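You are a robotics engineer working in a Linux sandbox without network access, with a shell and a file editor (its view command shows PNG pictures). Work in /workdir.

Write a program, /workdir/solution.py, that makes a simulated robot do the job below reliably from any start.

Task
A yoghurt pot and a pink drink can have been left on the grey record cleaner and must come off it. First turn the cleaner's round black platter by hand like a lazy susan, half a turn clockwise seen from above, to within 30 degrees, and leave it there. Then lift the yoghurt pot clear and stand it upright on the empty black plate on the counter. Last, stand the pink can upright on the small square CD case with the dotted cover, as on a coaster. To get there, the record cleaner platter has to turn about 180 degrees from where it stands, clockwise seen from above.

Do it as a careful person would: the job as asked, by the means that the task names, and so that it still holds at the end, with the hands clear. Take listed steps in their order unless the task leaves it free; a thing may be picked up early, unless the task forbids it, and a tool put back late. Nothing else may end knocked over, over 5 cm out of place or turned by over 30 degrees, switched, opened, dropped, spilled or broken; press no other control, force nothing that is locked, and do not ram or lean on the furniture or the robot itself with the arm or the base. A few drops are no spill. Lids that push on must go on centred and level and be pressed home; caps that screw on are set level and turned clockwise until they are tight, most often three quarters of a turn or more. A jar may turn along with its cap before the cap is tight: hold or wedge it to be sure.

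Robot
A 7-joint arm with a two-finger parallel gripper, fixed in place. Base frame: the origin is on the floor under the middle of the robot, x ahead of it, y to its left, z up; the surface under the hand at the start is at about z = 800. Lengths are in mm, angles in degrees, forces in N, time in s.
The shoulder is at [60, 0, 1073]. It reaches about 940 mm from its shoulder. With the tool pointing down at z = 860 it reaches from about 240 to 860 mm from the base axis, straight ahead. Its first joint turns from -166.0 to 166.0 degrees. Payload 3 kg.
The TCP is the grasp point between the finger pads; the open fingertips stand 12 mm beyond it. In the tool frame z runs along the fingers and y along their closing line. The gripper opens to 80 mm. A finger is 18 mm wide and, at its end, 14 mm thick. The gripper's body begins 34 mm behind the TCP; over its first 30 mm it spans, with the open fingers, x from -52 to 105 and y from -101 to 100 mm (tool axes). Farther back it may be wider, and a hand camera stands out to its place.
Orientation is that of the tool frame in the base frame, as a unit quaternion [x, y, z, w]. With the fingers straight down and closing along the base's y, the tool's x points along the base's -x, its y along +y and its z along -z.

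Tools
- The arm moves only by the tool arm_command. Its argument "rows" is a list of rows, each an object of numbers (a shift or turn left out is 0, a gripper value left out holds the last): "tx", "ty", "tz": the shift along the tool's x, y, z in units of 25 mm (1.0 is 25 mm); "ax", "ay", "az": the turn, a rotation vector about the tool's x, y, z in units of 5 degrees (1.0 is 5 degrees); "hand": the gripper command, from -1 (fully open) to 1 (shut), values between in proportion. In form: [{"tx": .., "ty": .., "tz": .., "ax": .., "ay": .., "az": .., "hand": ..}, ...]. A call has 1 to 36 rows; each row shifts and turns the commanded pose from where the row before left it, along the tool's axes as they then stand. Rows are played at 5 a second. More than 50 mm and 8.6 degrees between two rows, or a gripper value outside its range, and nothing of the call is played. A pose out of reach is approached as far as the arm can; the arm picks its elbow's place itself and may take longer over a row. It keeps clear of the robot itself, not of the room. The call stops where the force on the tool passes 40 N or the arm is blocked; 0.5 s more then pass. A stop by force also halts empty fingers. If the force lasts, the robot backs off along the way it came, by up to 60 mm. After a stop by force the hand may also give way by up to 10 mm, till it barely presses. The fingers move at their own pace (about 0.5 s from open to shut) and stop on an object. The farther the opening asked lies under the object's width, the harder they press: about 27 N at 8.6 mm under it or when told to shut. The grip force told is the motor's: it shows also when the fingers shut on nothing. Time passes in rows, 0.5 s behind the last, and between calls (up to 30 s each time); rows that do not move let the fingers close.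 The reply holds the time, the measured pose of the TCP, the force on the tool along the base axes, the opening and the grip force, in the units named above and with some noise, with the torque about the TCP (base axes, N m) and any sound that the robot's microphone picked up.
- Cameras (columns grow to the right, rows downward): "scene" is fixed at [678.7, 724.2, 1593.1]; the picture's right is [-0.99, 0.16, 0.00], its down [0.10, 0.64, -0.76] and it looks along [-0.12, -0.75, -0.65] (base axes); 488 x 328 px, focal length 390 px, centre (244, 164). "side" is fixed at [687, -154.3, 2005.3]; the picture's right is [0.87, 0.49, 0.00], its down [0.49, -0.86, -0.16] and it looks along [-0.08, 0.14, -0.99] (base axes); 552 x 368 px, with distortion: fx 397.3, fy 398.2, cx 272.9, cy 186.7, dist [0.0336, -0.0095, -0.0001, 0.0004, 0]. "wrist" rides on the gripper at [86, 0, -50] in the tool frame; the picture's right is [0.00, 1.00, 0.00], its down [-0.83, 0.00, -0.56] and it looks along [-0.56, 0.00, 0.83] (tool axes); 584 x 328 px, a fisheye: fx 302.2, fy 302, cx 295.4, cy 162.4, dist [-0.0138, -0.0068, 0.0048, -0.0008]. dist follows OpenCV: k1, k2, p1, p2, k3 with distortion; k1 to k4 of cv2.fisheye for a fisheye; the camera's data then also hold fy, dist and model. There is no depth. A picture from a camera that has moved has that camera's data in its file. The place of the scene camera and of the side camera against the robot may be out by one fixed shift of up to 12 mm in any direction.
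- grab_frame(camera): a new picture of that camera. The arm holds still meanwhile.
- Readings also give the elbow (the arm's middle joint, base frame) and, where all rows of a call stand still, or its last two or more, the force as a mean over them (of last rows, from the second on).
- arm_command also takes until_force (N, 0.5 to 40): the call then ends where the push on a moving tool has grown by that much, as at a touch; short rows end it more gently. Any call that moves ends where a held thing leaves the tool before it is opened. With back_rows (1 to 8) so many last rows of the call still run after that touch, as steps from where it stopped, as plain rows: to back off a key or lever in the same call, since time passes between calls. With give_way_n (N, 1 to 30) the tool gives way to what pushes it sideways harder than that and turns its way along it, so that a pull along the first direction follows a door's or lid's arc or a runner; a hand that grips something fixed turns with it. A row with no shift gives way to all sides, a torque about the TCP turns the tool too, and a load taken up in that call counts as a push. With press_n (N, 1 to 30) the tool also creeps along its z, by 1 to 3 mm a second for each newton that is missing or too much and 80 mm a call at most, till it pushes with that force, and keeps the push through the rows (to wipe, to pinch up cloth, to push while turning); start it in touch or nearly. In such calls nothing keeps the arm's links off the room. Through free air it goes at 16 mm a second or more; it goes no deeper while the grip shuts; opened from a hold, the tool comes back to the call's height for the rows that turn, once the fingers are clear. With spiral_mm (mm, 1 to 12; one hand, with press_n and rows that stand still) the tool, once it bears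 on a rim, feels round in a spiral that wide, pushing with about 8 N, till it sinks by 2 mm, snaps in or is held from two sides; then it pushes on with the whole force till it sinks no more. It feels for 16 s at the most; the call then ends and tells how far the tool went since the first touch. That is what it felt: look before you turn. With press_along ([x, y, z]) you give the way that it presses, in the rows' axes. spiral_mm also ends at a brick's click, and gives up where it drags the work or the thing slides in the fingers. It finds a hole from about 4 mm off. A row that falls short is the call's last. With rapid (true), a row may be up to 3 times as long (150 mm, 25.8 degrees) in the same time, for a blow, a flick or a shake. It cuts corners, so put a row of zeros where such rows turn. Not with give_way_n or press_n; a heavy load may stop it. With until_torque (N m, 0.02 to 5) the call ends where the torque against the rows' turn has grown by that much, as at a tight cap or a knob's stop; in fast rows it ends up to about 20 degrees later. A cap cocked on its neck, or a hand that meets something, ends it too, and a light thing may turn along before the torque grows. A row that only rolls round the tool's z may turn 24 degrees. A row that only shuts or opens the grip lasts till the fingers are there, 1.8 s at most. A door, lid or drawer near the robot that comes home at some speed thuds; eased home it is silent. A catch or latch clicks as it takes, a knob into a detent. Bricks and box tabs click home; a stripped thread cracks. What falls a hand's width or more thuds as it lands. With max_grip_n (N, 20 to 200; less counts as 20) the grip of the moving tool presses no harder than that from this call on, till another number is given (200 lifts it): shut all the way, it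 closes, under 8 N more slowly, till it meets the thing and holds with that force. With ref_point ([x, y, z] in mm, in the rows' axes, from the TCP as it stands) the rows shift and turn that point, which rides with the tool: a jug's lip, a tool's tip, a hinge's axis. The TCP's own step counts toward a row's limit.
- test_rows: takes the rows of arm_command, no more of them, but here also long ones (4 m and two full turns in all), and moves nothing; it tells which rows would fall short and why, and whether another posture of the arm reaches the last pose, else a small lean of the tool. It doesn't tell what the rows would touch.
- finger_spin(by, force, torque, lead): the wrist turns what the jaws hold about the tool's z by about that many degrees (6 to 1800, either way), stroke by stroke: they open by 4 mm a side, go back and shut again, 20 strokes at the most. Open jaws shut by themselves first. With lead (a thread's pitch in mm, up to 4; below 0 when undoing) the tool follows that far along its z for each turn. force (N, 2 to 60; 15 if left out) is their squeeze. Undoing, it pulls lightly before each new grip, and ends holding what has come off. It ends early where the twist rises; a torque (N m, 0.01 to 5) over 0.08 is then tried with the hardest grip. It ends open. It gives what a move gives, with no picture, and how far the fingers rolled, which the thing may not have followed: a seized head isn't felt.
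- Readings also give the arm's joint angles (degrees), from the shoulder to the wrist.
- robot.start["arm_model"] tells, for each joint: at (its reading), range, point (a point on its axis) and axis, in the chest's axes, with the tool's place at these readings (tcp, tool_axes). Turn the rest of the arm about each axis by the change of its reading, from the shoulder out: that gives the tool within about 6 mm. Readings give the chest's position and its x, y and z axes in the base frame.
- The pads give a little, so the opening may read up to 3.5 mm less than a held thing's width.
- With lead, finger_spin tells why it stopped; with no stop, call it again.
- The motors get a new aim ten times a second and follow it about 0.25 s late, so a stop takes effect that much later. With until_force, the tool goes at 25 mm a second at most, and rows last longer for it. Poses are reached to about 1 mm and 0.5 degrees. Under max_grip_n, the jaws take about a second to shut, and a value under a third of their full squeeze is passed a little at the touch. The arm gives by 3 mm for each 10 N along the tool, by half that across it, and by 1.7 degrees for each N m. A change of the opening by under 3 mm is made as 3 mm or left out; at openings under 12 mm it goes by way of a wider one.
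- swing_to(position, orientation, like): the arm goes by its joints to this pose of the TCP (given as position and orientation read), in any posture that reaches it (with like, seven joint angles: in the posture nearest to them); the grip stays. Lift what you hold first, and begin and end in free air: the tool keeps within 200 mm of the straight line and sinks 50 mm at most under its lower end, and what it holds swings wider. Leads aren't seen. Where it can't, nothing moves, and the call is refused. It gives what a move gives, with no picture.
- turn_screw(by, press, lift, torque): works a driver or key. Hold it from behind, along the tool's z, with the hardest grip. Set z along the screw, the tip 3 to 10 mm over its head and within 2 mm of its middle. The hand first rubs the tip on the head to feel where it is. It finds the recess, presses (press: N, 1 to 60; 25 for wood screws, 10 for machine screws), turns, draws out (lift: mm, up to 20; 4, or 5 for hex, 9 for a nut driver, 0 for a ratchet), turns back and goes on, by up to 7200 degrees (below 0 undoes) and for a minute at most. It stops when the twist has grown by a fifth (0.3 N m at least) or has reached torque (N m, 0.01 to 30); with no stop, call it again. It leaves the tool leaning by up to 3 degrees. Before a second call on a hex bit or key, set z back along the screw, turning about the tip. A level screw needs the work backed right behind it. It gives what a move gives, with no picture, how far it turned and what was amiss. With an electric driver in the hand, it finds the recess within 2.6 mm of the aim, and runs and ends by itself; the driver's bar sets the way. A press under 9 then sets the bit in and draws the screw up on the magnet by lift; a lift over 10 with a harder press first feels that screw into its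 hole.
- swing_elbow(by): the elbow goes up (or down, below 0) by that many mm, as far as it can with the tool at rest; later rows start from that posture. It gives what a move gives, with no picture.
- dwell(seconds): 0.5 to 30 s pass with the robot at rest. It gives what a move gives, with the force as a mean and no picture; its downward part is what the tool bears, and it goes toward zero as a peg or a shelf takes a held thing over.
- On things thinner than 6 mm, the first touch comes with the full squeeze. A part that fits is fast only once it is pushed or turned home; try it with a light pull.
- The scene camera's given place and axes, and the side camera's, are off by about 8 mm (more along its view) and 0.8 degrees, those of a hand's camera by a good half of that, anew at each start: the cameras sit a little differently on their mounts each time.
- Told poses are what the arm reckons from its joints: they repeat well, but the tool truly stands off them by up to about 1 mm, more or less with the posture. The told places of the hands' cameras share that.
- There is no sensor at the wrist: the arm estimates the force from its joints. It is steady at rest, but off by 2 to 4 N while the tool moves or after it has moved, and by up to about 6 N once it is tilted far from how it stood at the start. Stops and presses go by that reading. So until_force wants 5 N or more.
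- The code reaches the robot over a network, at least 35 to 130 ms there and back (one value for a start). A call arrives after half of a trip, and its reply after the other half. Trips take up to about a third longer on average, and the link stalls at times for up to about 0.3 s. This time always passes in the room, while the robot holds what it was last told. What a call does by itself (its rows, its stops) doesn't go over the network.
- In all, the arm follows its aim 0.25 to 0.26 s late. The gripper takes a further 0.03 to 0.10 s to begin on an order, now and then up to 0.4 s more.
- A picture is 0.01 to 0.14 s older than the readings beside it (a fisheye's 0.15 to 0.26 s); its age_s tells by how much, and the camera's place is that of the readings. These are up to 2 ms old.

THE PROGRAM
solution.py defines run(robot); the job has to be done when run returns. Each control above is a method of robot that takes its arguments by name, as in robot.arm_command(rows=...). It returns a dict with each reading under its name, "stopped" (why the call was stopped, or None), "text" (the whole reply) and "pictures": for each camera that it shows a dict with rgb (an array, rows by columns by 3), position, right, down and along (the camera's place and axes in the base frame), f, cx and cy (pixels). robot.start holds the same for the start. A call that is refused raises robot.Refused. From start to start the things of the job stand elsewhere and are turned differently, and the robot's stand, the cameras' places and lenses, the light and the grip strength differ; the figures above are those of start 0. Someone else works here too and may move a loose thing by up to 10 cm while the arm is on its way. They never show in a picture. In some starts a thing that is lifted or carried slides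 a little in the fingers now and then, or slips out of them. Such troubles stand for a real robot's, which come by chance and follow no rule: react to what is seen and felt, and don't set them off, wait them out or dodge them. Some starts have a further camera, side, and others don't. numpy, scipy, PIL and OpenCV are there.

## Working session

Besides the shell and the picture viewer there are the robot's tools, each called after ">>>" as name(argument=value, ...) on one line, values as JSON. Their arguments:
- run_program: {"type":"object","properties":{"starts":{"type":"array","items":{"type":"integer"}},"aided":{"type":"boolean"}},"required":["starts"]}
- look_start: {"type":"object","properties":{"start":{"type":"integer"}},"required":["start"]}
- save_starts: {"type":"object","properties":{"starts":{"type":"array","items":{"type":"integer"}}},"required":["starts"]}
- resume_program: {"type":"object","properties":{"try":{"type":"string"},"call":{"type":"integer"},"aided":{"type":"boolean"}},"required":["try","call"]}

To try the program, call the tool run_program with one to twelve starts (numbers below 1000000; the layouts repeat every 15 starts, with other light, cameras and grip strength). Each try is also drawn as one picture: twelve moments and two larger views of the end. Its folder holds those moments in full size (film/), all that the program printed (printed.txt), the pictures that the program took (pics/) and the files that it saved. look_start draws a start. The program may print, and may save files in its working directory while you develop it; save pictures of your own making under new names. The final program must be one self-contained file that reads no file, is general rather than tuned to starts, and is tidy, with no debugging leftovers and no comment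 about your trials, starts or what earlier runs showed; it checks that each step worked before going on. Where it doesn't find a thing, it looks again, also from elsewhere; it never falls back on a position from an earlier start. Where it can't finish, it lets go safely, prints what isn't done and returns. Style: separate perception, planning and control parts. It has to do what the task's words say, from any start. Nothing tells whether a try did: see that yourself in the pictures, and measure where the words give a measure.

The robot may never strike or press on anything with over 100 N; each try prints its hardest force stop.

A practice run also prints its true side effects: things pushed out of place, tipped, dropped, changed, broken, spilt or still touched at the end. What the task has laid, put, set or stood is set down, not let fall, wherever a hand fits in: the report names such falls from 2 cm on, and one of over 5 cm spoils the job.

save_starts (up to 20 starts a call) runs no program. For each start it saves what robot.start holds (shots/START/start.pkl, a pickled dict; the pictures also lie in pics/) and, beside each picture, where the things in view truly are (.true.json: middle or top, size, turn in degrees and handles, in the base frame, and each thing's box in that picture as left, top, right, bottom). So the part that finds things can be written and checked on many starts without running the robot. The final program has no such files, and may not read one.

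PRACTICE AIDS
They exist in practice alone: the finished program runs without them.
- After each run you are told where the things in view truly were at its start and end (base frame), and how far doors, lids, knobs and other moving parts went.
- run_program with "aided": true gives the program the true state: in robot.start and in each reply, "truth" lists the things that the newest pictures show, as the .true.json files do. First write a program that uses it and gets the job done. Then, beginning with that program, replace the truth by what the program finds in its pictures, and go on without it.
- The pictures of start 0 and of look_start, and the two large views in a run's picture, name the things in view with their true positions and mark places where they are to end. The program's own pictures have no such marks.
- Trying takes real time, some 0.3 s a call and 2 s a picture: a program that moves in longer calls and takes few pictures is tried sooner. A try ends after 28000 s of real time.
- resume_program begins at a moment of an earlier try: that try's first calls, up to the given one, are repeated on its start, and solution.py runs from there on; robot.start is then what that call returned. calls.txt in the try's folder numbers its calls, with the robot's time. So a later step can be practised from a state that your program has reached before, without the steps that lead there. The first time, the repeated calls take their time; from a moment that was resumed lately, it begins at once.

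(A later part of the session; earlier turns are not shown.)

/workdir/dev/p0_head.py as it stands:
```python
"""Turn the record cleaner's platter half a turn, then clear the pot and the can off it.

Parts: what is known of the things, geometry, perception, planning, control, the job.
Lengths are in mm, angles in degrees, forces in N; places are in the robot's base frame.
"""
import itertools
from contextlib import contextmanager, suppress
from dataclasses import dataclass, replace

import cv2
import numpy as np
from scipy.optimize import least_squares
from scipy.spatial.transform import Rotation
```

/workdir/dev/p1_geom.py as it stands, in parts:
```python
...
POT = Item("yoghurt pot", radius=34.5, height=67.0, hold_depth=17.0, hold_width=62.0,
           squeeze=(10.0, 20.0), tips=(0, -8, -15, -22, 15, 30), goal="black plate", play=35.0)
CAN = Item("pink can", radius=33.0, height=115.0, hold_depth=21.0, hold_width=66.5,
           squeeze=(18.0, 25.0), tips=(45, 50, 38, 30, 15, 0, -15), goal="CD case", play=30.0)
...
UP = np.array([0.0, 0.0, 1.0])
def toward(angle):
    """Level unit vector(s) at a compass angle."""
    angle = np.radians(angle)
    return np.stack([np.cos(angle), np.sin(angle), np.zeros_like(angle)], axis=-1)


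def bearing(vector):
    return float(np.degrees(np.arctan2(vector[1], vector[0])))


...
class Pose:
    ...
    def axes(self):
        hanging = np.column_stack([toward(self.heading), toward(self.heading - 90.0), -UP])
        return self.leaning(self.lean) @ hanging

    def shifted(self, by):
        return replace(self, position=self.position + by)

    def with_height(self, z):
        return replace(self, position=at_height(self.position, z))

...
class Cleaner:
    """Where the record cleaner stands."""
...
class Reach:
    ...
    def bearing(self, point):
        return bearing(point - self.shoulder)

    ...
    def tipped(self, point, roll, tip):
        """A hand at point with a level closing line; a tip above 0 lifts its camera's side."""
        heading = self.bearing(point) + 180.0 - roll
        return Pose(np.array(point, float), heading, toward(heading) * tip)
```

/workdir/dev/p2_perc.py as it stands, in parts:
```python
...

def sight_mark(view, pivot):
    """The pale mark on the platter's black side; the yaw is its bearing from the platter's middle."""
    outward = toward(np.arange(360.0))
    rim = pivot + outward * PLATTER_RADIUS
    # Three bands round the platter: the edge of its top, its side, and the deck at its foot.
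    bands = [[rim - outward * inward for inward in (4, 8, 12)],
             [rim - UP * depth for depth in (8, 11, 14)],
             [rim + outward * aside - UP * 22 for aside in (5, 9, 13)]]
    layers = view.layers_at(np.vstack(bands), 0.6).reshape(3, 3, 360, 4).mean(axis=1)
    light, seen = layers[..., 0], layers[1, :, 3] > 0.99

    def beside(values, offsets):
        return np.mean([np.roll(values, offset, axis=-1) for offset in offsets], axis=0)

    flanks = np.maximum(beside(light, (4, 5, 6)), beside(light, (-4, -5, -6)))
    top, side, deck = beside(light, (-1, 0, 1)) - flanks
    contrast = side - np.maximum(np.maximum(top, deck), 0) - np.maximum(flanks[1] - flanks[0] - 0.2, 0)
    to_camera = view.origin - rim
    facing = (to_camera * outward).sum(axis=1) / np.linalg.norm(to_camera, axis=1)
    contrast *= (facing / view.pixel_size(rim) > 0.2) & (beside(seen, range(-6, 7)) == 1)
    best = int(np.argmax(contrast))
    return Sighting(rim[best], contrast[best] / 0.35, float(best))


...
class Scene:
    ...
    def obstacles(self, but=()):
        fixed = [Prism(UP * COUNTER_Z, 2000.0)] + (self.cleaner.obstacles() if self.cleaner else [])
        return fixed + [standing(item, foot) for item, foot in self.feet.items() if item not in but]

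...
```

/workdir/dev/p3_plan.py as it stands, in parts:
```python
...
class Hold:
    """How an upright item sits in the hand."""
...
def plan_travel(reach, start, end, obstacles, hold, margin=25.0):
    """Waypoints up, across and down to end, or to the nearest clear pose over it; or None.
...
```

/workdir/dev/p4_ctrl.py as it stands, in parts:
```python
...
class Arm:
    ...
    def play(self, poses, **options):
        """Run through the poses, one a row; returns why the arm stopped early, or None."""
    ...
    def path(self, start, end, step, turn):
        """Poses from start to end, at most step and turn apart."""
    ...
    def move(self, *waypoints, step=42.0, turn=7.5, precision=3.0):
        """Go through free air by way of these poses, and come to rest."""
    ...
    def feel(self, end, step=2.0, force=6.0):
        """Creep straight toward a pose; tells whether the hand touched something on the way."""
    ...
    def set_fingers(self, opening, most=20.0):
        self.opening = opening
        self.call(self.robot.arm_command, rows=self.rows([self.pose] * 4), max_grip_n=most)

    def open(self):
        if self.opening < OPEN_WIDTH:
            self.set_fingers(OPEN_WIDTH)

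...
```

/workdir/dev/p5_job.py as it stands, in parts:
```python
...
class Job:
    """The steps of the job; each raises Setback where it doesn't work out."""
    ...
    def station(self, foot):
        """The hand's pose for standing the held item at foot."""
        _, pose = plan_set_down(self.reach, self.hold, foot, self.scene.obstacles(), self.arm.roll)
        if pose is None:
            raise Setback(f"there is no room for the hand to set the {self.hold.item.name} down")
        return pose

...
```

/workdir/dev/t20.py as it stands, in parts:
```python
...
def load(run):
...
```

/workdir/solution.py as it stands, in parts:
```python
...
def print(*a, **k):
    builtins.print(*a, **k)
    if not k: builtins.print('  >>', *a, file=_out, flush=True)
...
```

```bash
cd /workdir; grep -h "turn \|##\|sight_mark" runs/021_start40*/trace.txt | cut -c1-100 | paste -sd'|' | sed 's/  */ /g; s/sight_mark/m/g' | fold -w 3000; grep -n "held thing left" runs/021_start401/trace.txt | cut -c1-40;  n=$(grep -n "held thing left" runs/021_start401/trace.txt | head -1 | cut -d: -f1); sed -n "$((n-18)),$((n+10))p" runs/021_start401/trace.txt | cut -c1-230
```

```text
 m 2.48 [474.0, 614.0, 932.0] 315| m 1.92 [281.0, 817.0, 932.0] 132| turn 179.3 -> 183.0 mark 132.0 true 181.7| ## spin -83| m 2.88 [263.0, 629.0, 932.0] 217| turn 183.0 -> 98.0 mark 217.0 true 98.3| m 0.14 [292.0, 600.0, 932.0] 234| m 0.10 [237.0, 686.0, 932.0] 191| m 0.04 [382.0, 573.0, 932.0] 273| m 1.91 [277.0, 814.0, 932.0] 134| turn 179.8 -> 181.0 mark 134.0 true 180.2| m 2.69 [277.0, 814.0, 932.0] 134| turn 181.0 -> 181.0 mark 134.0 true 180.2| m 2.62 [473.0, 614.0, 932.0] 315| m 0.06 [505.0, 663.0, 932.0] 339| m -0.00 [514.0, 713.0, 932.0] 0| m 0.06 [431.0, 585.0, 932.0] 294| m 0.32 [352.0, 575.0, 932.0] 261|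 m 0.07 [264.0, 627.0, 932.0] 218| m 2.80 [282.0, 819.0, 932.0] 131| turn 179.9 -> 184.0 mark 131.0 true 183.5| ## spin 149| m 0.17 [328.0, 845.0, 932.0] 109| m 0.16 [237.0, 745.0, 932.0] 167| m 0.14 [264.0, 627.0, 932.0] 218| m 0.13 [268.0, 621.0, 932.0] 221| m 0.26 [431.0, 585.0, 932.0] 294| m 0.08 [466.0, 607.0, 932.0] 311| m 2.44 [508.0, 675.0, 932.0] 344| turn 184.0 -> 333.9 mark None true 331.9| m 0.12 [505.0, 665.0, 932.0] 340| m -0.00 [514.0, 713.0, 932.0] 0| m 0.12 [429.0, 584.0, 932.0] 293| m 0.15 [288.0, 603.0, 932.0] 232| m 0.09 [265.0, 625.0, 932.0] 219| m 3.38 [278.0, 815.0, 932.0] 133| turn 184.1 -> 182.0 mark 133.0 true 182.5| m 2.40 [437.0, 649.0, 932.0] 315| m 3.23 [241.0, 848.0, 932.0] 134| turn 179.6 -> 181.0 mark 134.0 true 181.0| ## spin 82| m 0.07 [262.0, 865.0, 932.0] 123| m 0.72 [358.0, 609.0, 932.0] 278| m 0.12 [205.0, 791.0, 932.0] 162| m 0.08 [437.0, 649.0, 932.0] 315| m 0.08 [203.0, 714.0, 932.0] 194| m 0.30 [391.0, 618.0, 932.0] 292| m 0.14 [326.0, 608.0, 932.0] 265| turn 181.0 -> 262.5 mark None true 263.1| m 3.30 [241.0, 848.0, 932.0] 134| turn 179.5 -> 181.0 mark 134.0 true 180.3| m 3.40 [239.0, 847.0, 932.0] 135| turn 181.0 -> 180.0 mark 135.0 true 180.0| m 2.14 [510.0, 508.0, 932.0] 316| m 0.10 [477.0, 483.0, 932.0] 299| m 0.05 [530.0, 535.0, 932.0] 330| m 0.34 [419.0, 466.0, 932.0] 274| m 0.07 [309.0, 508.0, 932.0] 224| m 0.17 [272.0, 634.0, 932.0] 168| m 1.62 [312.0, 706.0, 932.0] 134| turn 179.8 -> 182.0 mark 134.0 true 179.4| ## spin 80| m 0.08 [279.0, 658.0, 932.0] 158| m 0.06 [321.0, 714.0, 932.0] 129| m 0.16 [325.0, 493.0, 932.0] 233| m 0.39 [404.0, 465.0, 932.0] 268| m 0.26 [459.0, 474.0, 932.0] 291| m 0.13 [475.0, 482.0, 932.0] 298| m 0.13 [549.0, 605.0, 932.0] 0| turn 182.0 -> 263.2 mark None true 259.2| m 2.12 [305.0, 699.0,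 932.0] 138| turn 179.7 -> 178.0 mark 138.0 true 175.7| m 2.15 [304.0, 697.0, 932.0] 139| turn 178.0 -> 177.0 mark 139.0 true 175.2| m 2.20 [434.0, 651.0, 932.0] 314| m 0.17 [209.0, 692.0, 932.0] 205| m 0.55 [241.0, 854.0, 932.0] 133| m 0.11 [271.0, 628.0, 932.0] 242| m 0.86 [241.0, 854.0, 932.0] 133| m 0.25 [382.0, 619.0, 932.0] 289| m 0.12 [421.0, 640.0, 932.0] 307| m 0.38 [336.0, 612.0, 932.0] 270| turn 179.5 -> 180.5 mark None true 183.6| ## spin 26| m 0.08 [216.0, 824.0, 932.0] 149| m 0.12 [213.0, 686.0, 932.0] 208| m 0.07 [214.0, 684.0, 932.0] 209| m 0.89 [317.0, 
613.0, 932.0] 262| m 0.22 [382.0, 619.0, 932.0] 289| m 0.04 [268.0, 629.0, 932.0] 241| m 0.61 [454.0, 675.0, 932.0] 327| turn 180.5 -> 206.6 mark None true 209.6| m 0.86 [237.0, 850.0, 932.0] 135| m 0.56 [237.0, 850.0, 932.0] 135| m 0.16 [214.0, 684.0, 932.0] 209| m 0.12 [268.0, 629.0, 932.0] 241| m 0.09 [400.0, 627.0, 932.0] 297| m 0.08 [466.0, 699.0, 932.0] 338| m 0.07 [422.0, 641.0, 932.0] 308| turn 179.6 -> 178.7 mark None true 181.8| m 0.82 [241.0, 854.0, 932.0] 133| m 0.50 [241.0, 854.0, 932.0] 133| m 0.06 [200.0, 720.0, 932.0] 193| m 0.06 [266.0, 630.0, 932.0] 240| m 0.10 [384.0, 620.0, 932.0] 290| m 0.06 [391.0, 623.0, 932.0] 293| m 0.06 [434.0, 651.0, 932.0] 314| turn 178.7 -> 178.7 mark None true 183.6| m 2.66 [768.0, 150.0, 932.0] 270| m 0.06 [797.0, 153.0, 932.0] 282| m 0.07 [698.0, 169.0, 932.0] 240| m 0.32 [724.0, 157.0, 932.0] 252| m 0.19 [628.0, 300.0, 932.0] 176| m 0.06 [630.0, 314.0, 932.0] 170| m 2.52 [768.0, 430.0, 932.0] 90| turn 179.7 -> 180.0 mark 90.0 true 178.9| ## spin 41| m 0.18 [809.0, 424.0, 932.0] 73| m 0.06 [731.0, 425.0, 932.0] 105| m 0.08 [646.0, 360.0, 932.0] 150| m 0.14 [629.0, 273.0, 932.0] 187| m 0.07 [797.0, 153.0, 932.0] 282| m 0.05 [654.0, 208.0, 932.0] 216| m 0.39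 [645.0, 222.0, 932.0] 209| turn 180.0 -> 220.6 mark None true 220.0| m 3.21 [768.0, 430.0, 932.0] 90| turn 180.0 -> 180.0 mark 90.0 true 179.6| m 3.25 [768.0, 430.0, 932.0] 90| turn 180.0 -> 180.0 mark 90.0 true 179.3
228:138 arm 30  t 335.3 [740.2, 356.7, 1
229:  >> Setback: the arm was stopped (s
    sight_plate 1.59 [247.0, 304.0, 806.0] 0 err [1.0, 0.0]
127 arm 32  t 317.7 [385.3, 722.9, 1137.7] F [0.1, 0.0, -1.0] w 80.0 gf 0.1 q [75, 25, -11, 93, 11, 18, -187]  
128 look wrist
    sight_can 1.96 [403.0, 759.0, 932.0] 0 err [-0.7, -0.6]
129 arm 6  t 319.8 [386.5, 722.0, 1067.0] F [0.0, 0.7, 1.0] w 80.0 gf 0.2 q [74, 29, -8, 97, 14, 10, -191]  
130 look wrist
    sight_can 2.15 [404.0, 760.0, 932.0] 0 err [-0.3, -0.3]
131 arm 2  t 321.0 [386.1, 722.6, 1066.5] F [-0.6, 0.6, 0.7] w 80.0 gf 0.0 q [75, 29, -9, 97, 14, 10, -190]  
132 arm 11 {'until_force': 8.0} t 323.9 [403.4, 758.0, 1027.4] F [-0.1, 0.1, 0.6] w 80.0 gf 0.0 q [72, 39, -7, 86, 13, 10, -189]  
133 arm 4 {'max_grip_n': 25.0} t 325.7 [403.6, 757.6, 1028.4] F [0.1, 0.1, -0.3] w 65.8 gf 16.4 q [72, 39, -7, 86, 14, 10, -190]  
134 arm 4 {'max_grip_n': 25.0} t 327.2 [403.6, 757.5, 1028.3] F [-0.1, 0.4, -0.3] w 65.8 gf 26.1 q [72, 39, -6, 86, 14, 10, -190]  
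135 look wrist
      TRUE platter 183.2
    depth 21.75 true 21.3
136 arm 7  t 329.9 [403.5, 757.9, 1053.2] F [-0.3, 0.1, -4.6] w 65.8 gf 26.1 q [74, 37, -9, 85, 15, 13, -191]  
137 look wrist
      TRUE drink can [405.0, 759.0, 990.0] -> [405.0, 760.0, 1014.0] tilt 0
    depth 22.5 true 20.4
138 arm 30  t 335.3 [740.2, 356.7, 1084.8] F [0.9, 0.8, 0.3] w 59.8 gf 0.0 q [42, 24, -15, 102, 20, 9, -195] stopped in row 19: the held thing left the tool ['heard: thud']
  >> Setback: the arm was stopped (stopped in row 19: the held thing left the tool; the commanded pose is now the measured one).
139 arm 4 {'max_grip_n': 20.0} t 336.9 [740.1, 356.8, 1084.8] F [1.2, 1.2, 0.2] w 79.8 gf 0.1 q [42, 24, -14, 102, 20, 9, -195]  
140 arm 8  t 339.2 [704.0, 338.0, 1071.1] F [0.5, 0.4, 1.9] w 79.8 gf 0.1 q [46, 19, -19, 107, 14, 21, -190]  
141 look wrist
      TRUE drink can [405.0, 760.0, 1014.0] -> [801.0, 333.0, 837.0] tilt 84
    sight_can -0.47 [730.0, 369.0, 800.0] 0 err [-71.4, 36.4]
    sight_can 0.25 [964.0, 186.0, 800.0] 0 err [162.6, -147.1]
    sight_can 0.53 [839.0, 243.0, 932.0] 0 err [38.3, -89.6]
    sight_can 0.39 [860.0, 249.0, 910.0] 0 err [58.8, -83.8]
    sight_can 0.24 [933.0, 170.0, 805.0] 0 err [132.0, -162.6]
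```

```bash
cd /workdir; for r in 015 016 017; do echo == $r; head -c 2500 runs/${r}_start27/printed.txt; done; grep -B12 -A3 "held thing left" runs/014_start27/trace.txt | cut -c1-200 | head -60; grep -c "held thing left" runs/0{14,18,19,21}_*/trace.txt | grep -v ":0"
```

```text
== 015
0 174.5 [ 436.  725. 1055.] 65.0 24.4 (array([  0.2,   1.3, -44.7]), 1) 
2 175.7 [ 465.  690. 1057.] 65.3 24.8 (array([  1.7,   1.7, -50.3]), 1) 
4 176.9 [ 492.  656. 1060.] 65.0 24.7 (array([  2. ,   0.4, -51. ]), 2) 
6 178.1 [ 516.  617. 1064.] 65.0 24.3 (array([  1.7,   1.6, -49.9]), 0) 
8 180.0 [ 538.  582. 1061.] 65.0 25.1 (array([  1.5,   1.4, -50.4]), 0) 
10 181.3 [ 556.  544. 1066.] 65.0 24.6 (array([  1.8,   2.2, -50.9]), 1) 
12 182.7 [ 573.  505. 1067.] 65.0 24.3 (array([  1.6,   2. , -50.3]), 0) 
14 183.9 [ 585.  467. 1071.] 65.0 24.6 (array([  2.6,   1. , -50.7]), 0) 
16 185.2 [ 597.  429. 1071.] 65.0 24.5 (array([  1.9,   1.9, -50.3]), 0) 
18 186.6 [ 606.  391. 1075.] 65.0 24.9 (array([  2.4,   2. , -51. ]), 0) 
20 188.5 [ 612.  353. 1076.] 65.0 24.2 (array([  2.1,   1.1, -50.5]), 0) 
22 189.9 [ 615.  315. 1078.] 65.0 24.6 (array([  2. ,   1.1, -50.1]), 0) 
24 191.2 [ 616.  278. 1081.] 65.0 24.8 (array([  0.7,   3.5, -49.6]), 0) 
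26 192.4 [ 616.  258. 1083.] 59.2 0.2 (array([  96.5,  -53.3, -239.6]), 90) stopped in row 2: the held thing left the tool; the commanded pose is now the measured one
== 016
-1 -1 -1 -0 -0 -0 -0 -1 4 4 4 4 4 5 4 5 10 R -0 -0 1 0 1 0 0 5 6 5 5 6 5 5 6 5 5 13 R 0
== 017
175.3 [ 457.  703. 1056.] 65.1 -1 [  70.   33.  -10.   93.   18.   10. -193.] 
177.6 [ 502.  643. 1060.] 65.1 0 [  66.   28.  -11.  100.   17.    8. -192.] 
179.8 [ 541.  582. 1062.] 65.1 -1 [  57.   23.   -6.  107.   14.    5. -191.] 
182.1 [ 571.  519. 1066.] 65.1 0 [  54.   19.   -8.  113.   13.    3. -190.] 
184.2 [ 596.  455. 1068.] 65.1 0 [  50.   15.   -8.  119.   12.    2. -189.] 
186.4 [ 611.  392. 1072.] 65.1 0 [  44.   10.   -6.  124.   13.   -0. -191.] 
188.6 [ 621.  328. 1076.] 65.1 0 [  42.    6.  -10.  130.   10.   -1. -188.] 
190.7 [ 624.  267. 1080.] 65.1 1 [  42.    2.  -16.  135.    3.   -2. -182.] 
192.8 [ 622.  206. 1080.] 65.1 0 [  37.   -2.  -18.  140.   -6.   -2. -175.] 
194.8 [ 612.  151. 1085.] 65.1 -1 [  30.   -7.  -19.  144.  -22.   -2. -162.] 
58 arm 4 {'max_grip_n': 20.0} t 153.9 [178.8, 240.6, 1054.8] F [-1.1, 1.0, 0.9] w 80.0 gf 0.0 q [75, -55, -11, 165, -9, 69, 8]  
59 arm 31  t 161.2 [386.0, 722.2, 1136.9] F [-2.4, 0.1, 0.3] w 80.0 gf 0.2 q [90, 27, -27, 92, 27, 20, -197]  
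60 look wrist
    sight_can 1.61 [405.0, 760.0, 932.0] err [-0.4, -0.1]
61 arm 6  t 163.3 [387.6, 723.2, 1067.0] F [0.0, -0.1, 1.9] w 80.0 gf 0.0 q [78, 30, -12, 96, 20, 10, -195]  
62 look wrist
    sight_can 1.90 [405.0, 760.0, 932.0] err [0.1, -0.0]
63 arm 2  t 164.7 [388.2, 722.3, 1067.1] F [-0.2, -0.4, 2.0] w 80.0 gf 0.1 q [78, 30, -13, 96, 20, 10, -194]  
64 arm 12 {'until_force': 8.0} t 167.8 [404.7, 757.8, 1028.2] F [0.2, 0.4, 2.6] w 80.0 gf 0.0 q [73, 39, -8, 86, 16, 10, -191]  
65 arm 4 {'max_grip_n': 25.0} t 169.8 [404.4, 758.0, 1027.9] F [-0.5, 0.1, 2.8] w 65.3 gf 17.6 q [73, 39, -8, 86, 16, 10, -191]  
66 arm 4 {'max_grip_n': 25.0} t 171.2 [404.3, 758.0, 1027.9] F [-0.4, 0.3, 2.7] w 65.1 gf 25.0 q [73, 39, -8, 86, 16, 10, -191]  
67 arm 7  t 173.3 [404.8, 758.4, 1052.9] F [0.0, 0.3, -2.4] w 65.0 gf 25.0 q [73, 38, -9, 85, 15, 13, -190]  
68 arm 36  t 179.7 [612.9, 208.6, 1085.1] F [0.1, 0.4, 0.0] w 59.2 gf 0.0 q [45, -4, -27, 140, -16, -2, -167] stopped in row 28: the held thing left the tool ['heard: thud']
  >> Setback: the arm was stopped (stopped in row 28: the held thing left the tool; the commanded pose is now the measured one).
69 arm 4 {'max_grip_n': 20.0} t 181.5 [612.7, 208.7, 1085.0] F [0.0, 0.2, -0.6] w 80.0 gf 0.1 q [45, -4, -27, 140, -16, -2, -167]  
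70 arm 8  t 183.8 [574.3, 194.3, 1071.2] F [-1.4, -1.1, -0.4] w 80.0 gf 0.1 q [45, -11, -26, 143, -16, 13, -168]  ['heard: thud']
71 look wrist
runs/014_start23/trace.txt:2
runs/014_start27/trace.txt:2
runs/019_start312/trace.txt:2
runs/019_start314/trace.txt:4
runs/021_start401/trace.txt:2
```

```bash
cd /workdir; python3 dev/t10.py 'runs/0[12][4891]_*' 2>&1 | tail -70 | cut -c1-200; cat dev/t10.py
```

```text
Traceback (most recent call last):
  File "/workdir/dev/t10.py", line 3, in <module>
    L=pickle.load(open(f,'rb')); out=[]
                  ~~~~^^^^^^^^
IsADirectoryError: [Errno 21] Is a directory: 'runs/011_start4'
import pickle,glob,sys,numpy as np
for f in sorted(glob.glob(sys.argv[1])):
    L=pickle.load(open(f,'rb')); out=[]
    for r in L[1:]:
        if 55<r['grip_width']<70:
            nm='yoghurt pot' if r['grip_width']<63.8 else 'drink can'
            t=[x for x in r.get('truth',[]) if x['name']==nm]
            if t: out.append(f"{nm[:1]}{t[0]['centre'][2]-r['position'][2]:.0f}/{t[0].get('tilt',0)}")
    print(f[5:-8],' '.join(out))
```

```bash
cd /workdir; cat runs/017_start27/solution.py | tail -30; sed -n 135,140p runs/021_start401/calls.txt; cat > dev/probe.py <<'E'

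def run(robot):
    job = Job(robot); arm = job.arm; sc = job.scene
    sc.cleaner = Cleaner(np.array([374., 713., 932.]), 45.0)
    sc.feet[POT] = np.array([246., 304., 806.]); sc.goals[CAN] = np.array([878., 255., 810.])
    job.hold = Hold(CAN, 45); arm.opening = CAN.hold_width - 6.5
    pose = job.station(sc.goals[CAN])
    way = plan_travel(job.reach, arm.pose, pose.shifted(UP * 130 - toward(pose.heading) * 100), sc.obstacles(), job.hold)
    poses = []
    for a, b in zip((arm.pose,) + way, way): poses += arm.path(a, b, 42., 7.5)
    print(len(poses))
    for i in range(0, len(poses), 2):
        st = arm.play(poses[i:i + 2])
        r = robot.grab_frame(camera='wrist'); c = [t for t in r['truth'] if t['name'] == 'drink can']
        print(i, arm.reading['time'], np.round(arm.pose.position), arm.width, arm.reading['grip_force'], c and (np.round(c[0]['centre'] - arm.pose.position, 1), c[0]['tilt']), (st or '')[:50])
        if st: break
E
cat > dev/mkprobe.sh <<'E'
cd /workdir; cat dev/p0_head.py dev/p1_geom.py dev/p2_perc.py dev/p3_plan.py dev/p4_ctrl.py dev/p5_job.py $1 > solution.py
E
bash dev/mkprobe.sh dev/probe.py; grep -n "def __init__" -A8 dev/p4_ctrl.py | head -30
```

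```text
        print(f"Setback: {setback}.")


def run(robot):
    job = Job(robot)
    to_do = ["turn the platter half a turn clockwise"]
    to_do += [f"stand the {item.name} on the {item.goal}" for item in (POT, CAN)]
    with reported():
        job.survey()
        job.turn_platter()
        to_do.pop(0)
        for item in (POT, CAN):
            job.transfer(item)
            to_do.pop(0)
    job.withdraw()
    print(f"Not done: {'; '.join(to_do)}." if to_do else
          f"Done; the platter has turned by {job.turned:.0f} degrees.")

def run(robot):
    robot.start.setdefault("arm_model", {"point": [[0,0,0],[60,0,0]]})
    arm = Arm(robot); arm.opening = 60.0
    start = arm.pose
    end = arm.reach.tipped(np.array([612.0, 150.0, 1085.0]), -180, 45)
    for pose in arm.reach.between(start, end, np.linspace(0, 1, 11)[1:]):
        try: arm.move(pose, step=32.0); st = ""
        except Setback as e: st = "LOST"
        r = robot.grab_frame(camera="wrist")
        t = [x for x in r["truth"] if x["name"] == "drink can"]
        print(arm.reading["time"], np.round(arm.pose.position), arm.width, t and round(arm.pose.position[2] - t[0]["centre"][2] - 38.9), np.round(arm.reading["joint angles"]), st)
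        if st: break
135 327.3 s grab_frame
136 329.9 s arm_command
137 330.0 s grab_frame
138 335.3 s arm_command
139 336.9 s arm_command
140 339.2 s arm_command
13:    def __init__(self, robot):
14-        self.robot = robot
15-        self.reading = robot.start
16-        shoulder = np.add(robot.start["chest position"], robot.start["arm_model"]["point"][1])
17-        self.reach = Reach(shoulder)
18-        self.opening = OPEN_WIDTH       # what the fingers were last asked for
19-
20-    @property
21-    def pose(self):
--
143:    def __init__(self, robot, arm):
144-        self.robot, self.arm = robot, arm
145-        self.mount_error = np.zeros(6)
146-        self.fixed_cameras = [name for name in robot.start["pictures"] if name != "wrist"]
147-
148-    def hand_view(self, picture, hold=None):
149-        pose = self.arm.pose
150-        hidden = [pose.to_base(finger) for finger in finger_points(self.arm.width)]
151-        if hold:
```

```bash
cd /workdir; sed -i 's/^    job = Job(robot); arm/    robot.start.setdefault("arm_model", {"point": [[0,0,0],[60,0,0]]}); robot.start.setdefault("pictures", {})\n    job = Job(robot); arm/' dev/probe.py; bash dev/mkprobe.sh dev/probe.py
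```

```text
(no output)
```

>>> resume_program(try="021_start401", call=136, aided=true)

```text
start 401: the program ran to its end; ended at 341 s after 16 calls; force stops 0; side effects: soda can tipped; picture: runs/022_start401/film.png
truly, at the start (base frame, mm): record cleaner platter middle [374.0, 713.0, 924.0], turned to -0.0 degrees (shut 0.0, open 360.0); yoghurt pot middle [398.0, 767.0, 966.0], turned -17.0 degrees; side plate middle [246.0, 304.0, 810.0], turned -131.0 degrees; drink can middle [345.0, 665.0, 989.0], turned -150.0 degrees; compact disc case middle [878.0, 255.0, 805.0], turned 43.0 degrees; velvet record brush middle [35.0, 530.0, 816.0], turned 125.0 degrees; record cleaner vacuum button middle [340.0, 509.0, 913.0], slid to -0.0 (shut 0.0, open 2.0); record cleaner fluid button middle [368.0, 481.0, 913.0], slid to -0.0 (shut 0.0, open 2.0)
truly, at the end (base frame, mm): record cleaner platter middle [374.0, 713.0, 924.0], turned to 183.2 degrees (shut 0.0, open 360.0); yoghurt pot middle [246.0, 304.0, 840.0], turned 152.0 degrees; side plate middle [246.0, 304.0, 810.0], turned -131.0 degrees; drink can middle [776.0, 376.0, 833.0], turned 43.0 degrees; compact disc case middle [878.0, 255.0, 805.0], turned 43.0 degrees; record cleaner suction arm middle [551.0, 572.0, 948.0], turned to 0.0 degrees (shut 0.0, open 50.0); record cleaner velvet lips middle [506.0, 527.0, 935.0], slid to -0.0 (shut 0.0, open 4.0); disc polisher lid middle [621.0, 324.0, 842.0], turned to -0.0 degrees (shut 0.0, open 105.0); disc polisher middle [587.0, 290.0, 820.0], turned -45.0 degrees; disc polisher crank middle [536.0, 231.0, 850.0], turned to 0.0 degrees (shut 0.0, open 360.0); record cleaner plug middle [622.0, 819.0, 940.0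], turned -45.0 degrees; record cleaner middle [396.0, 665.0, 867.0], turned -45.0 degrees; record cleaner cord middle [589.0, 807.0, 836.0]
truly, parts that move: record cleaner platter turns from 0 (shut) to 360 (open) degrees: -0 at the start, -0 to 332.4 on the way, 183.2 at the end; record cleaner vacuum button slides from 0 (shut) to 2 (open) mm: -0 at the start, -0 to -0 on the way, -0 at the end; record cleaner fluid button slides from 0 (shut) to 2 (open) mm: -0 at the start, -0 to -0 on the way, -0 at the end; record cleaner velvet lips slides from 0 (shut) to 4 (open) mm: -0 at the start, -0 to -0 on the way, -0 at the end; record cleaner suction arm turns from 0 (shut) to 50 (open) degrees: 0 at the start, 0 to 0 on the way, 0 at the end; disc polisher lid turns from 0 (shut) to 105 (open) degrees: -0 at the start, -0 to -0 on the way, -0 at the end; disc polisher crank turns from 0 (shut) to 360 (open) degrees: 0 at the start, 0 to 0 on the way, 0 at the end
29
0 331.1 [ 403.  757. 1068.] 65.8 25.9 (array([  0.7,   1.7, -38.2]), 0) 
2 332.4 [ 404.  758. 1084.] 65.8 26.1 (array([  1.2,   1.8, -39.1]), 0) 
4 333.6 [ 426.  744. 1085.] 65.8 25.9 (array([  2.5,   1. , -38.9]), 0) 
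6 335.1 [ 490.  700. 1083.] 65.8 25.9 (array([  1.3,   1.2, -38.9]), 0) 
8 337.0 [ 549.  647. 1085.] 65.8 26.0 (array([  1.7,   1.9, -38.9]), 0) 
10 338.4 [ 606.  589. 1084.] 65.8 25.4 (array([  1. ,   1.4, -39.1]), 0) 
12 339.7 [ 655.  525. 1084.] 65.8 25.5 (array([  1.3,   1.4, -39.3]), 0) 
14 341.0 [ 696.  460. 1084.] 59.8 0.1 (array([  80.3,  -83.5, -250.5]), 90) stopped in row 2: the held thing left the tool; th
```

```bash
cd /workdir; sed -n 122,129p runs/021_start401/calls.txt; cat > dev/probe.py <<'E'

def run(robot):
    robot.start.setdefault("arm_model", {"point": [[0,0,0],[60,0,0]]}); robot.start.setdefault("pictures", {})
    job = Job(robot); arm = job.arm; sc = job.scene; reach = job.reach
    sc.cleaner = Cleaner(np.array([374., 713., 932.]), 45.0)
    foot = np.array([404.5, 760., 932.])
    deep = replace(CAN, hold_depth=45.0)
    pose = Hold(deep, 86).pose(reach, foot, -180).shifted(-toward(reach.bearing(foot)) * 2)
    back = -pose.axes[:, 2] * 70
    arm.move(pose.shifted(back + UP * 150), pose.shifted(back))
    print(arm.feel(pose, step=5.0, force=8.0), arm.reading['joint angles'])
    arm.set_fingers(60.0, 25.0); print(arm.width, arm.reading['grip_force'])
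    arm.move(pose.shifted(UP * 25), step=10.0)
    end = reach.tipped(np.array([800., 230., 1075.]), -180, 86)
    poses = arm.path(arm.pose, arm.pose.with_height(1075.), 42., 7.5) + arm.path(arm.pose.with_height(1075.), end, 42., 7.5)
    poses += arm.path(end, pose.with_height(1075.), 42., 7.5)
    for i in range(0, len(poses), 3):
        st = arm.play(poses[i:i + 3])
        r = robot.grab_frame(camera='wrist'); c = [t for t in r['truth'] if t['name'] == 'drink can']
        print(i, arm.reading['time'], np.round(arm.pose.position), arm.width, arm.reading['grip_force'], c and (np.round(c[0]['centre'] - arm.pose.position, 1), c[0]['tilt']), (st or '')[:50])
        if st: break
E
bash dev/mkprobe.sh dev/probe.py
```

```text
122 303.0 s arm_command
123 304.6 s arm_command
124 306.9 s arm_command
125 310.2 s arm_command
126 310.4 s grab_frame
127 317.7 s arm_command
128 317.9 s grab_frame
129 319.8 s arm_command
```

>>> resume_program(try="021_start401", call=127, aided=true)

```text
start 401: the program crashed; ended at 323 s after 1 calls; force stops 0; side effects: none; picture: runs/023_start401/film.png
truly, at the start (base frame, mm): record cleaner platter middle [374.0, 713.0, 924.0], turned to -0.0 degrees (shut 0.0, open 360.0); yoghurt pot middle [398.0, 767.0, 966.0], turned -17.0 degrees; side plate middle [246.0, 304.0, 810.0], turned -131.0 degrees; drink can middle [345.0, 665.0, 989.0], turned -150.0 degrees; compact disc case middle [878.0, 255.0, 805.0], turned 43.0 degrees; velvet record brush middle [35.0, 530.0, 816.0], turned 125.0 degrees; record cleaner vacuum button middle [340.0, 509.0, 913.0], slid to -0.0 (shut 0.0, open 2.0); record cleaner fluid button middle [368.0, 481.0, 913.0], slid to -0.0 (shut 0.0, open 2.0)
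truly, at the end (base frame, mm): record cleaner platter middle [374.0, 713.0, 924.0], turned to 182.1 degrees (shut 0.0, open 360.0); yoghurt pot middle [246.0, 304.0, 840.0], turned 152.0 degrees; side plate middle [246.0, 304.0, 810.0], turned -131.0 degrees; drink can middle [404.0, 760.0, 989.0], turned 28.0 degrees; compact disc case middle [878.0, 255.0, 805.0], turned 43.0 degrees; record cleaner middle [396.0, 665.0, 867.0], turned -45.0 degrees; record cleaner suction arm middle [551.0, 572.0, 948.0], turned to 0.0 degrees (shut 0.0, open 50.0); record cleaner plug middle [622.0, 819.0, 940.0], turned -45.0 degrees; record cleaner cord middle [589.0, 807.0, 836.0]
truly, parts that move: record cleaner platter turns from 0 (shut) to 360 (open) degrees: -0 at the start, -0 to 332.4 on the way, 182.1 at the end; record cleaner vacuum button slides from 0 (shut) to 2 (open) mm: -0 at the start, -0 to -0 on the way, -0 at the end; record cleaner fluid button slides from 0 (shut) to 2 (open) mm: -0 at the start, -0 to -0 on the way, -0 at the end; record cleaner velvet lips slides from 0 (shut) to 4 (open) mm: -0 at the start, -0 to -0 on the way, -0 at the end; record cleaner suction arm turns from 0 (shut) to 50 (open) degrees: 0 at the start, 0 to 0 on the way, 0 at the end; disc polisher lid turns from 0 (shut) to 105 (open) degrees: -0 at the start, -0 to -0 on the way, -0 at the end; disc polisher crank turns from 0 (shut) to 360 (open) degrees: 0 at the start, 0 to 0 on the way, 0 at the end
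Traceback (most recent call last):
  File "solution.py", line 1500, in run
    arm.move(pose.shifted(back + UP * 150), pose.shifted(back))
    ~~~~~~~~^^^^^^^^^^^^^^^^^^^^^^^^^^^^^^^^^^^^^^^^^^^^^^^^^^^
  File "solution.py", line 1046, in move
    raise Setback(f"the arm was stopped ({stopped})")
<run_path>.Setback: the arm was stopped (it fell short)
```

```bash
cd /workdir; cat runs/023_start401/calls.txt | tail -3; python3 - <<'E'
import pickle
L=pickle.load(open('runs/021_start401/log.pkl','rb'))
print(L[0]['arm_model'])
E
python3 - <<'E'
p='/workdir/dev/probe.py'; s=open(p).read()
s=s.replace("    arm.move(pose.shifted(back + UP * 150), pose.shifted(back))\n","""    try: arm.move(pose.shifted(back + UP * 150), turn=5.0)
    except Setback: print(arm.reading['text'])
    print(arm.reading['joint angles'], arm.pose)
    try: arm.move(pose.shifted(back))
    except Setback: print(arm.reading['text']); return
""")
open(p,'w').write(s)
E
bash dev/mkprobe.sh dev/probe.py
```

```text
126 310.4 s grab_frame
127 317.7 s arm_command
128 322.5 s arm_command
{'at': [64.4, -32.58, 20.39, 127.71, 10.87, 83.37, 80.51], 'range': [[-164.0, 164.0], [-99.0, 99.0], [-164.0, 164.0], [6.0, 174.0], [-164.0, 164.0], [-33.0, 179.0], [-209.0, 119.0]], 'point': [[60.0, 0.0, 0.0], [60.0, 0.0, 0.0], [-13.5, -153.5, 266.3], [-11.3, -82.3, 307.9], [37.8, 305.7, 343.8], [37.8, 305.7, 343.8], [52.3, 392.5, 236.8]], 'axis': [[0.0, 0.0, 1.0], [-0.9018, 0.4321, 0.0], [-0.2327, -0.4857, 0.8426], [-0.9722, 0.1403, -0.1876], [0.1638, 0.9797, -0.116], [-0.9863, 0.1648, -0.0004], [0.0003, -0.0006, -1.0]], 'slides': [False, False, False, False, False, False, False], 'tcp': [52.3, 392.4, 136.8], 'tool_axes': [[-1.0, 0.0, -0.0003], [0.0, 1.0, -0.0006], [0.0003, -0.0006, -1.0]]}
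```

>>> resume_program(try="021_start401", call=127, aided=true)

```text
start 401: the program ran to its end; ended at 324 s after 2 calls; force stops 0; side effects: none; picture: runs/024_start401/film.png
truly, at the start (base frame, mm): record cleaner platter middle [374.0, 713.0, 924.0], turned to -0.0 degrees (shut 0.0, open 360.0); yoghurt pot middle [398.0, 767.0, 966.0], turned -17.0 degrees; side plate middle [246.0, 304.0, 810.0], turned -131.0 degrees; drink can middle [345.0, 665.0, 989.0], turned -150.0 degrees; compact disc case middle [878.0, 255.0, 805.0], turned 43.0 degrees; velvet record brush middle [35.0, 530.0, 816.0], turned 125.0 degrees; record cleaner vacuum button middle [340.0, 509.0, 913.0], slid to -0.0 (shut 0.0, open 2.0); record cleaner fluid button middle [368.0, 481.0, 913.0], slid to -0.0 (shut 0.0, open 2.0)
truly, at the end (base frame, mm): record cleaner platter middle [374.0, 713.0, 924.0], turned to 182.1 degrees (shut 0.0, open 360.0); yoghurt pot middle [246.0, 304.0, 840.0], turned 152.0 degrees; side plate middle [246.0, 304.0, 810.0], turned -131.0 degrees; drink can middle [404.0, 760.0, 989.0], turned 28.0 degrees; compact disc case middle [878.0, 255.0, 805.0], turned 43.0 degrees; record cleaner middle [396.0, 665.0, 867.0], turned -45.0 degrees; record cleaner suction arm middle [551.0, 572.0, 948.0], turned to 0.0 degrees (shut 0.0, open 50.0); record cleaner plug middle [622.0, 819.0, 940.0], turned -45.0 degrees; record cleaner cord middle [589.0, 807.0, 836.0]
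truly, parts that move: record cleaner platter turns from 0 (shut) to 360 (open) degrees: -0 at the start, -0 to 182.1 on the way, 182.1 at the end; record cleaner vacuum button slides from 0 (shut) to 2 (open) mm: -0 at the start, -0 to -0 on the way, -0 at the end; record cleaner fluid button slides from 0 (shut) to 2 (open) mm: -0 at the start, -0 to -0 on the way, -0 at the end; record cleaner suction arm turns from 0 (shut) to 50 (open) degrees: 0 at the start, 0 to 0 on the way, 0 at the end; record cleaner turn button slides from 0 (shut) to 2 (open) mm: -0 at the start, -0 to -0 on the way, -0 at the end; record cleaner power button slides from 0 (shut) to 2 (open) mm: -0 at the start, -0 to -0 on the way, -0 at the end
[0.8, 53.0, 80.2, 100.6, -161.8, 29.7, -67.8] Pose(position=array([ 373.5,  692.1, 1157.8]), heading=65.29134446191087, lean=array([35.87098475, 78.28006565,  0.        ]))
time: 324.3
position: [372.8, 691.8, 1132.1]
orientation: [0.616, 0.398, 0.572, -0.368]
force: [-1.5, 0.6, -0.5]
wrist_torque: [0.23, -0.06, -0.24]
grip_width: 80.0
grip_force: 0.1
joint angles: [-1.4, 74.9, 89.5, 103.6, -163.5, 35.8, -89.4]
elbow: [366.9, 75.0, 1155.0]
out of reach, approached as far as the arm can: row 3 (row 3: joint 5 at its end (1 is at the shoulder); short by 29.0 mm and 0.0 degrees)
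joints allow a turn about the tool's z of: [230.0, -120.0]
chest position: [-0.1, 0.1, 1073.0]
chest axes: [[1.0, -0.0001, 0.0], [0.0001, 1.0, 0.0], [0.0, 0.0, 1.0]]
```

```bash
cd /workdir; cat > dev/probe.py <<'E'

def run(robot):
    robot.start.setdefault("arm_model", {"point": [[0,0,0],[60,0,0]]}); robot.start.setdefault("pictures", {})
    job = Job(robot); arm = job.arm; sc = job.scene
    sc.cleaner = Cleaner(np.array([374., 713., 932.]), 45.0)
    sc.feet[POT] = np.array([246., 304., 806.]); sc.goals[CAN] = np.array([878., 255., 810.])
    job.hold = Hold(CAN, 45); arm.opening = CAN.hold_width - 6.5
    pose = job.station(sc.goals[CAN])
    way = plan_travel(job.reach, arm.pose, pose.shifted(UP * 130 - toward(pose.heading) * 100), sc.obstacles(), job.hold)
    try: arm.move(*way, step=10.0)
    except Setback as e: print(e, arm.reading['time'], arm.pose.position)
    for i in range(4):
        r = robot.grab_frame(camera='scene'); c = [t for t in r['truth'] if t['name'] == 'drink can']
        print(c and (c[0]['centre'], c[0]['tilt'], c[0]['yaw'])); robot.dwell(seconds=0.5)
E
bash dev/mkprobe.sh dev/probe.py; cat > dev/short.txt <<'E'
E
```

```text
(no output)
```

>>> resume_program(try="021_start401", call=136, aided=true)

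```text
start 401: the program ran to its end; ended at 355 s after 11 calls; force stops 0; side effects: soda can is still touched; picture: runs/025_start401/film.png
truly, at the start (base frame, mm): record cleaner platter middle [374.0, 713.0, 924.0], turned to -0.0 degrees (shut 0.0, open 360.0); yoghurt pot middle [398.0, 767.0, 966.0], turned -17.0 degrees; side plate middle [246.0, 304.0, 810.0], turned -131.0 degrees; drink can middle [345.0, 665.0, 989.0], turned -150.0 degrees; compact disc case middle [878.0, 255.0, 805.0], turned 43.0 degrees; velvet record brush middle [35.0, 530.0, 816.0], turned 125.0 degrees; record cleaner vacuum button middle [340.0, 509.0, 913.0], slid to -0.0 (shut 0.0, open 2.0); record cleaner fluid button middle [368.0, 481.0, 913.0], slid to -0.0 (shut 0.0, open 2.0)
truly, at the end (base frame, mm): record cleaner platter middle [374.0, 713.0, 924.0], turned to 183.2 degrees (shut 0.0, open 360.0); yoghurt pot middle [246.0, 304.0, 840.0], turned 152.0 degrees; side plate middle [246.0, 304.0, 810.0], turned -131.0 degrees; drink can middle [784.0, 226.0, 998.0], turned -21.0 degrees; compact disc case middle [878.0, 255.0, 805.0], turned 43.0 degrees; disc polisher lid middle [621.0, 324.0, 842.0], turned to -0.0 degrees (shut 0.0, open 105.0); disc polisher middle [587.0, 290.0, 820.0], turned -45.0 degrees; disc polisher crank middle [536.0, 231.0, 850.0], turned to 0.0 degrees (shut 0.0, open 360.0); disc middle [615.0, 7.0, 801.0], turned 29.0 degrees; record cleaner suction arm middle [551.0, 572.0, 948.0], turned to 0.0 degrees (shut 0.0, open 50.0)
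truly, parts that move: record cleaner platter turns from 0 (shut) to 360 (open) degrees: -0 at the start, -0 to 183.2 on the way, 183.2 at the end; record cleaner vacuum button slides from 0 (shut) to 2 (open) mm: -0 at the start, -0 to -0 on the way, -0 at the end; record cleaner fluid button slides from 0 (shut) to 2 (open) mm: -0 at the start, -0 to -0 on the way, -0 at the end; record cleaner suction arm turns from 0 (shut) to 50 (open) degrees: 0 at the start, 0 to 0 on the way, 0 at the end; disc polisher lid turns from 0 (shut) to 105 (open) degrees: -0 at the start, -0 to -0 on the way, -0 at the end; disc polisher crank turns from 0 (shut) to 360 (open) degrees: 0 at the start, 0 to 0 on the way, 0 at the end
([784.0, 226.0, 998.0], 0, -21.0)
([784.0, 226.0, 998.0], 0, -21.0)
([784.0, 226.0, 998.0], 0, -21.0)
([784.0, 226.0, 998.0], 0, -21.0)
```

```bash
cd /workdir; python3 - <<'E'
import pickle,cv2,numpy as np
L=pickle.load(open('runs/021_start401/log.pkl','rb'))
T=[]
for e in L[1:]:
    if e['call']>138 and 'wrist' in e['pictures']:
        im=np.array(e['pictures']['wrist']['rgb'],np.uint8)[...,::-1].copy(); cv2.putText(im,str(e['call']),(5,14),0,.5,(0,255,255),1); T.append(im)
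print(len(T)); T=T[:6]
cv2.imwrite('v/a.png',np.vstack([np.hstack(T[i:i+3]) for i in (0,3)]))
E
```

```text
8
```

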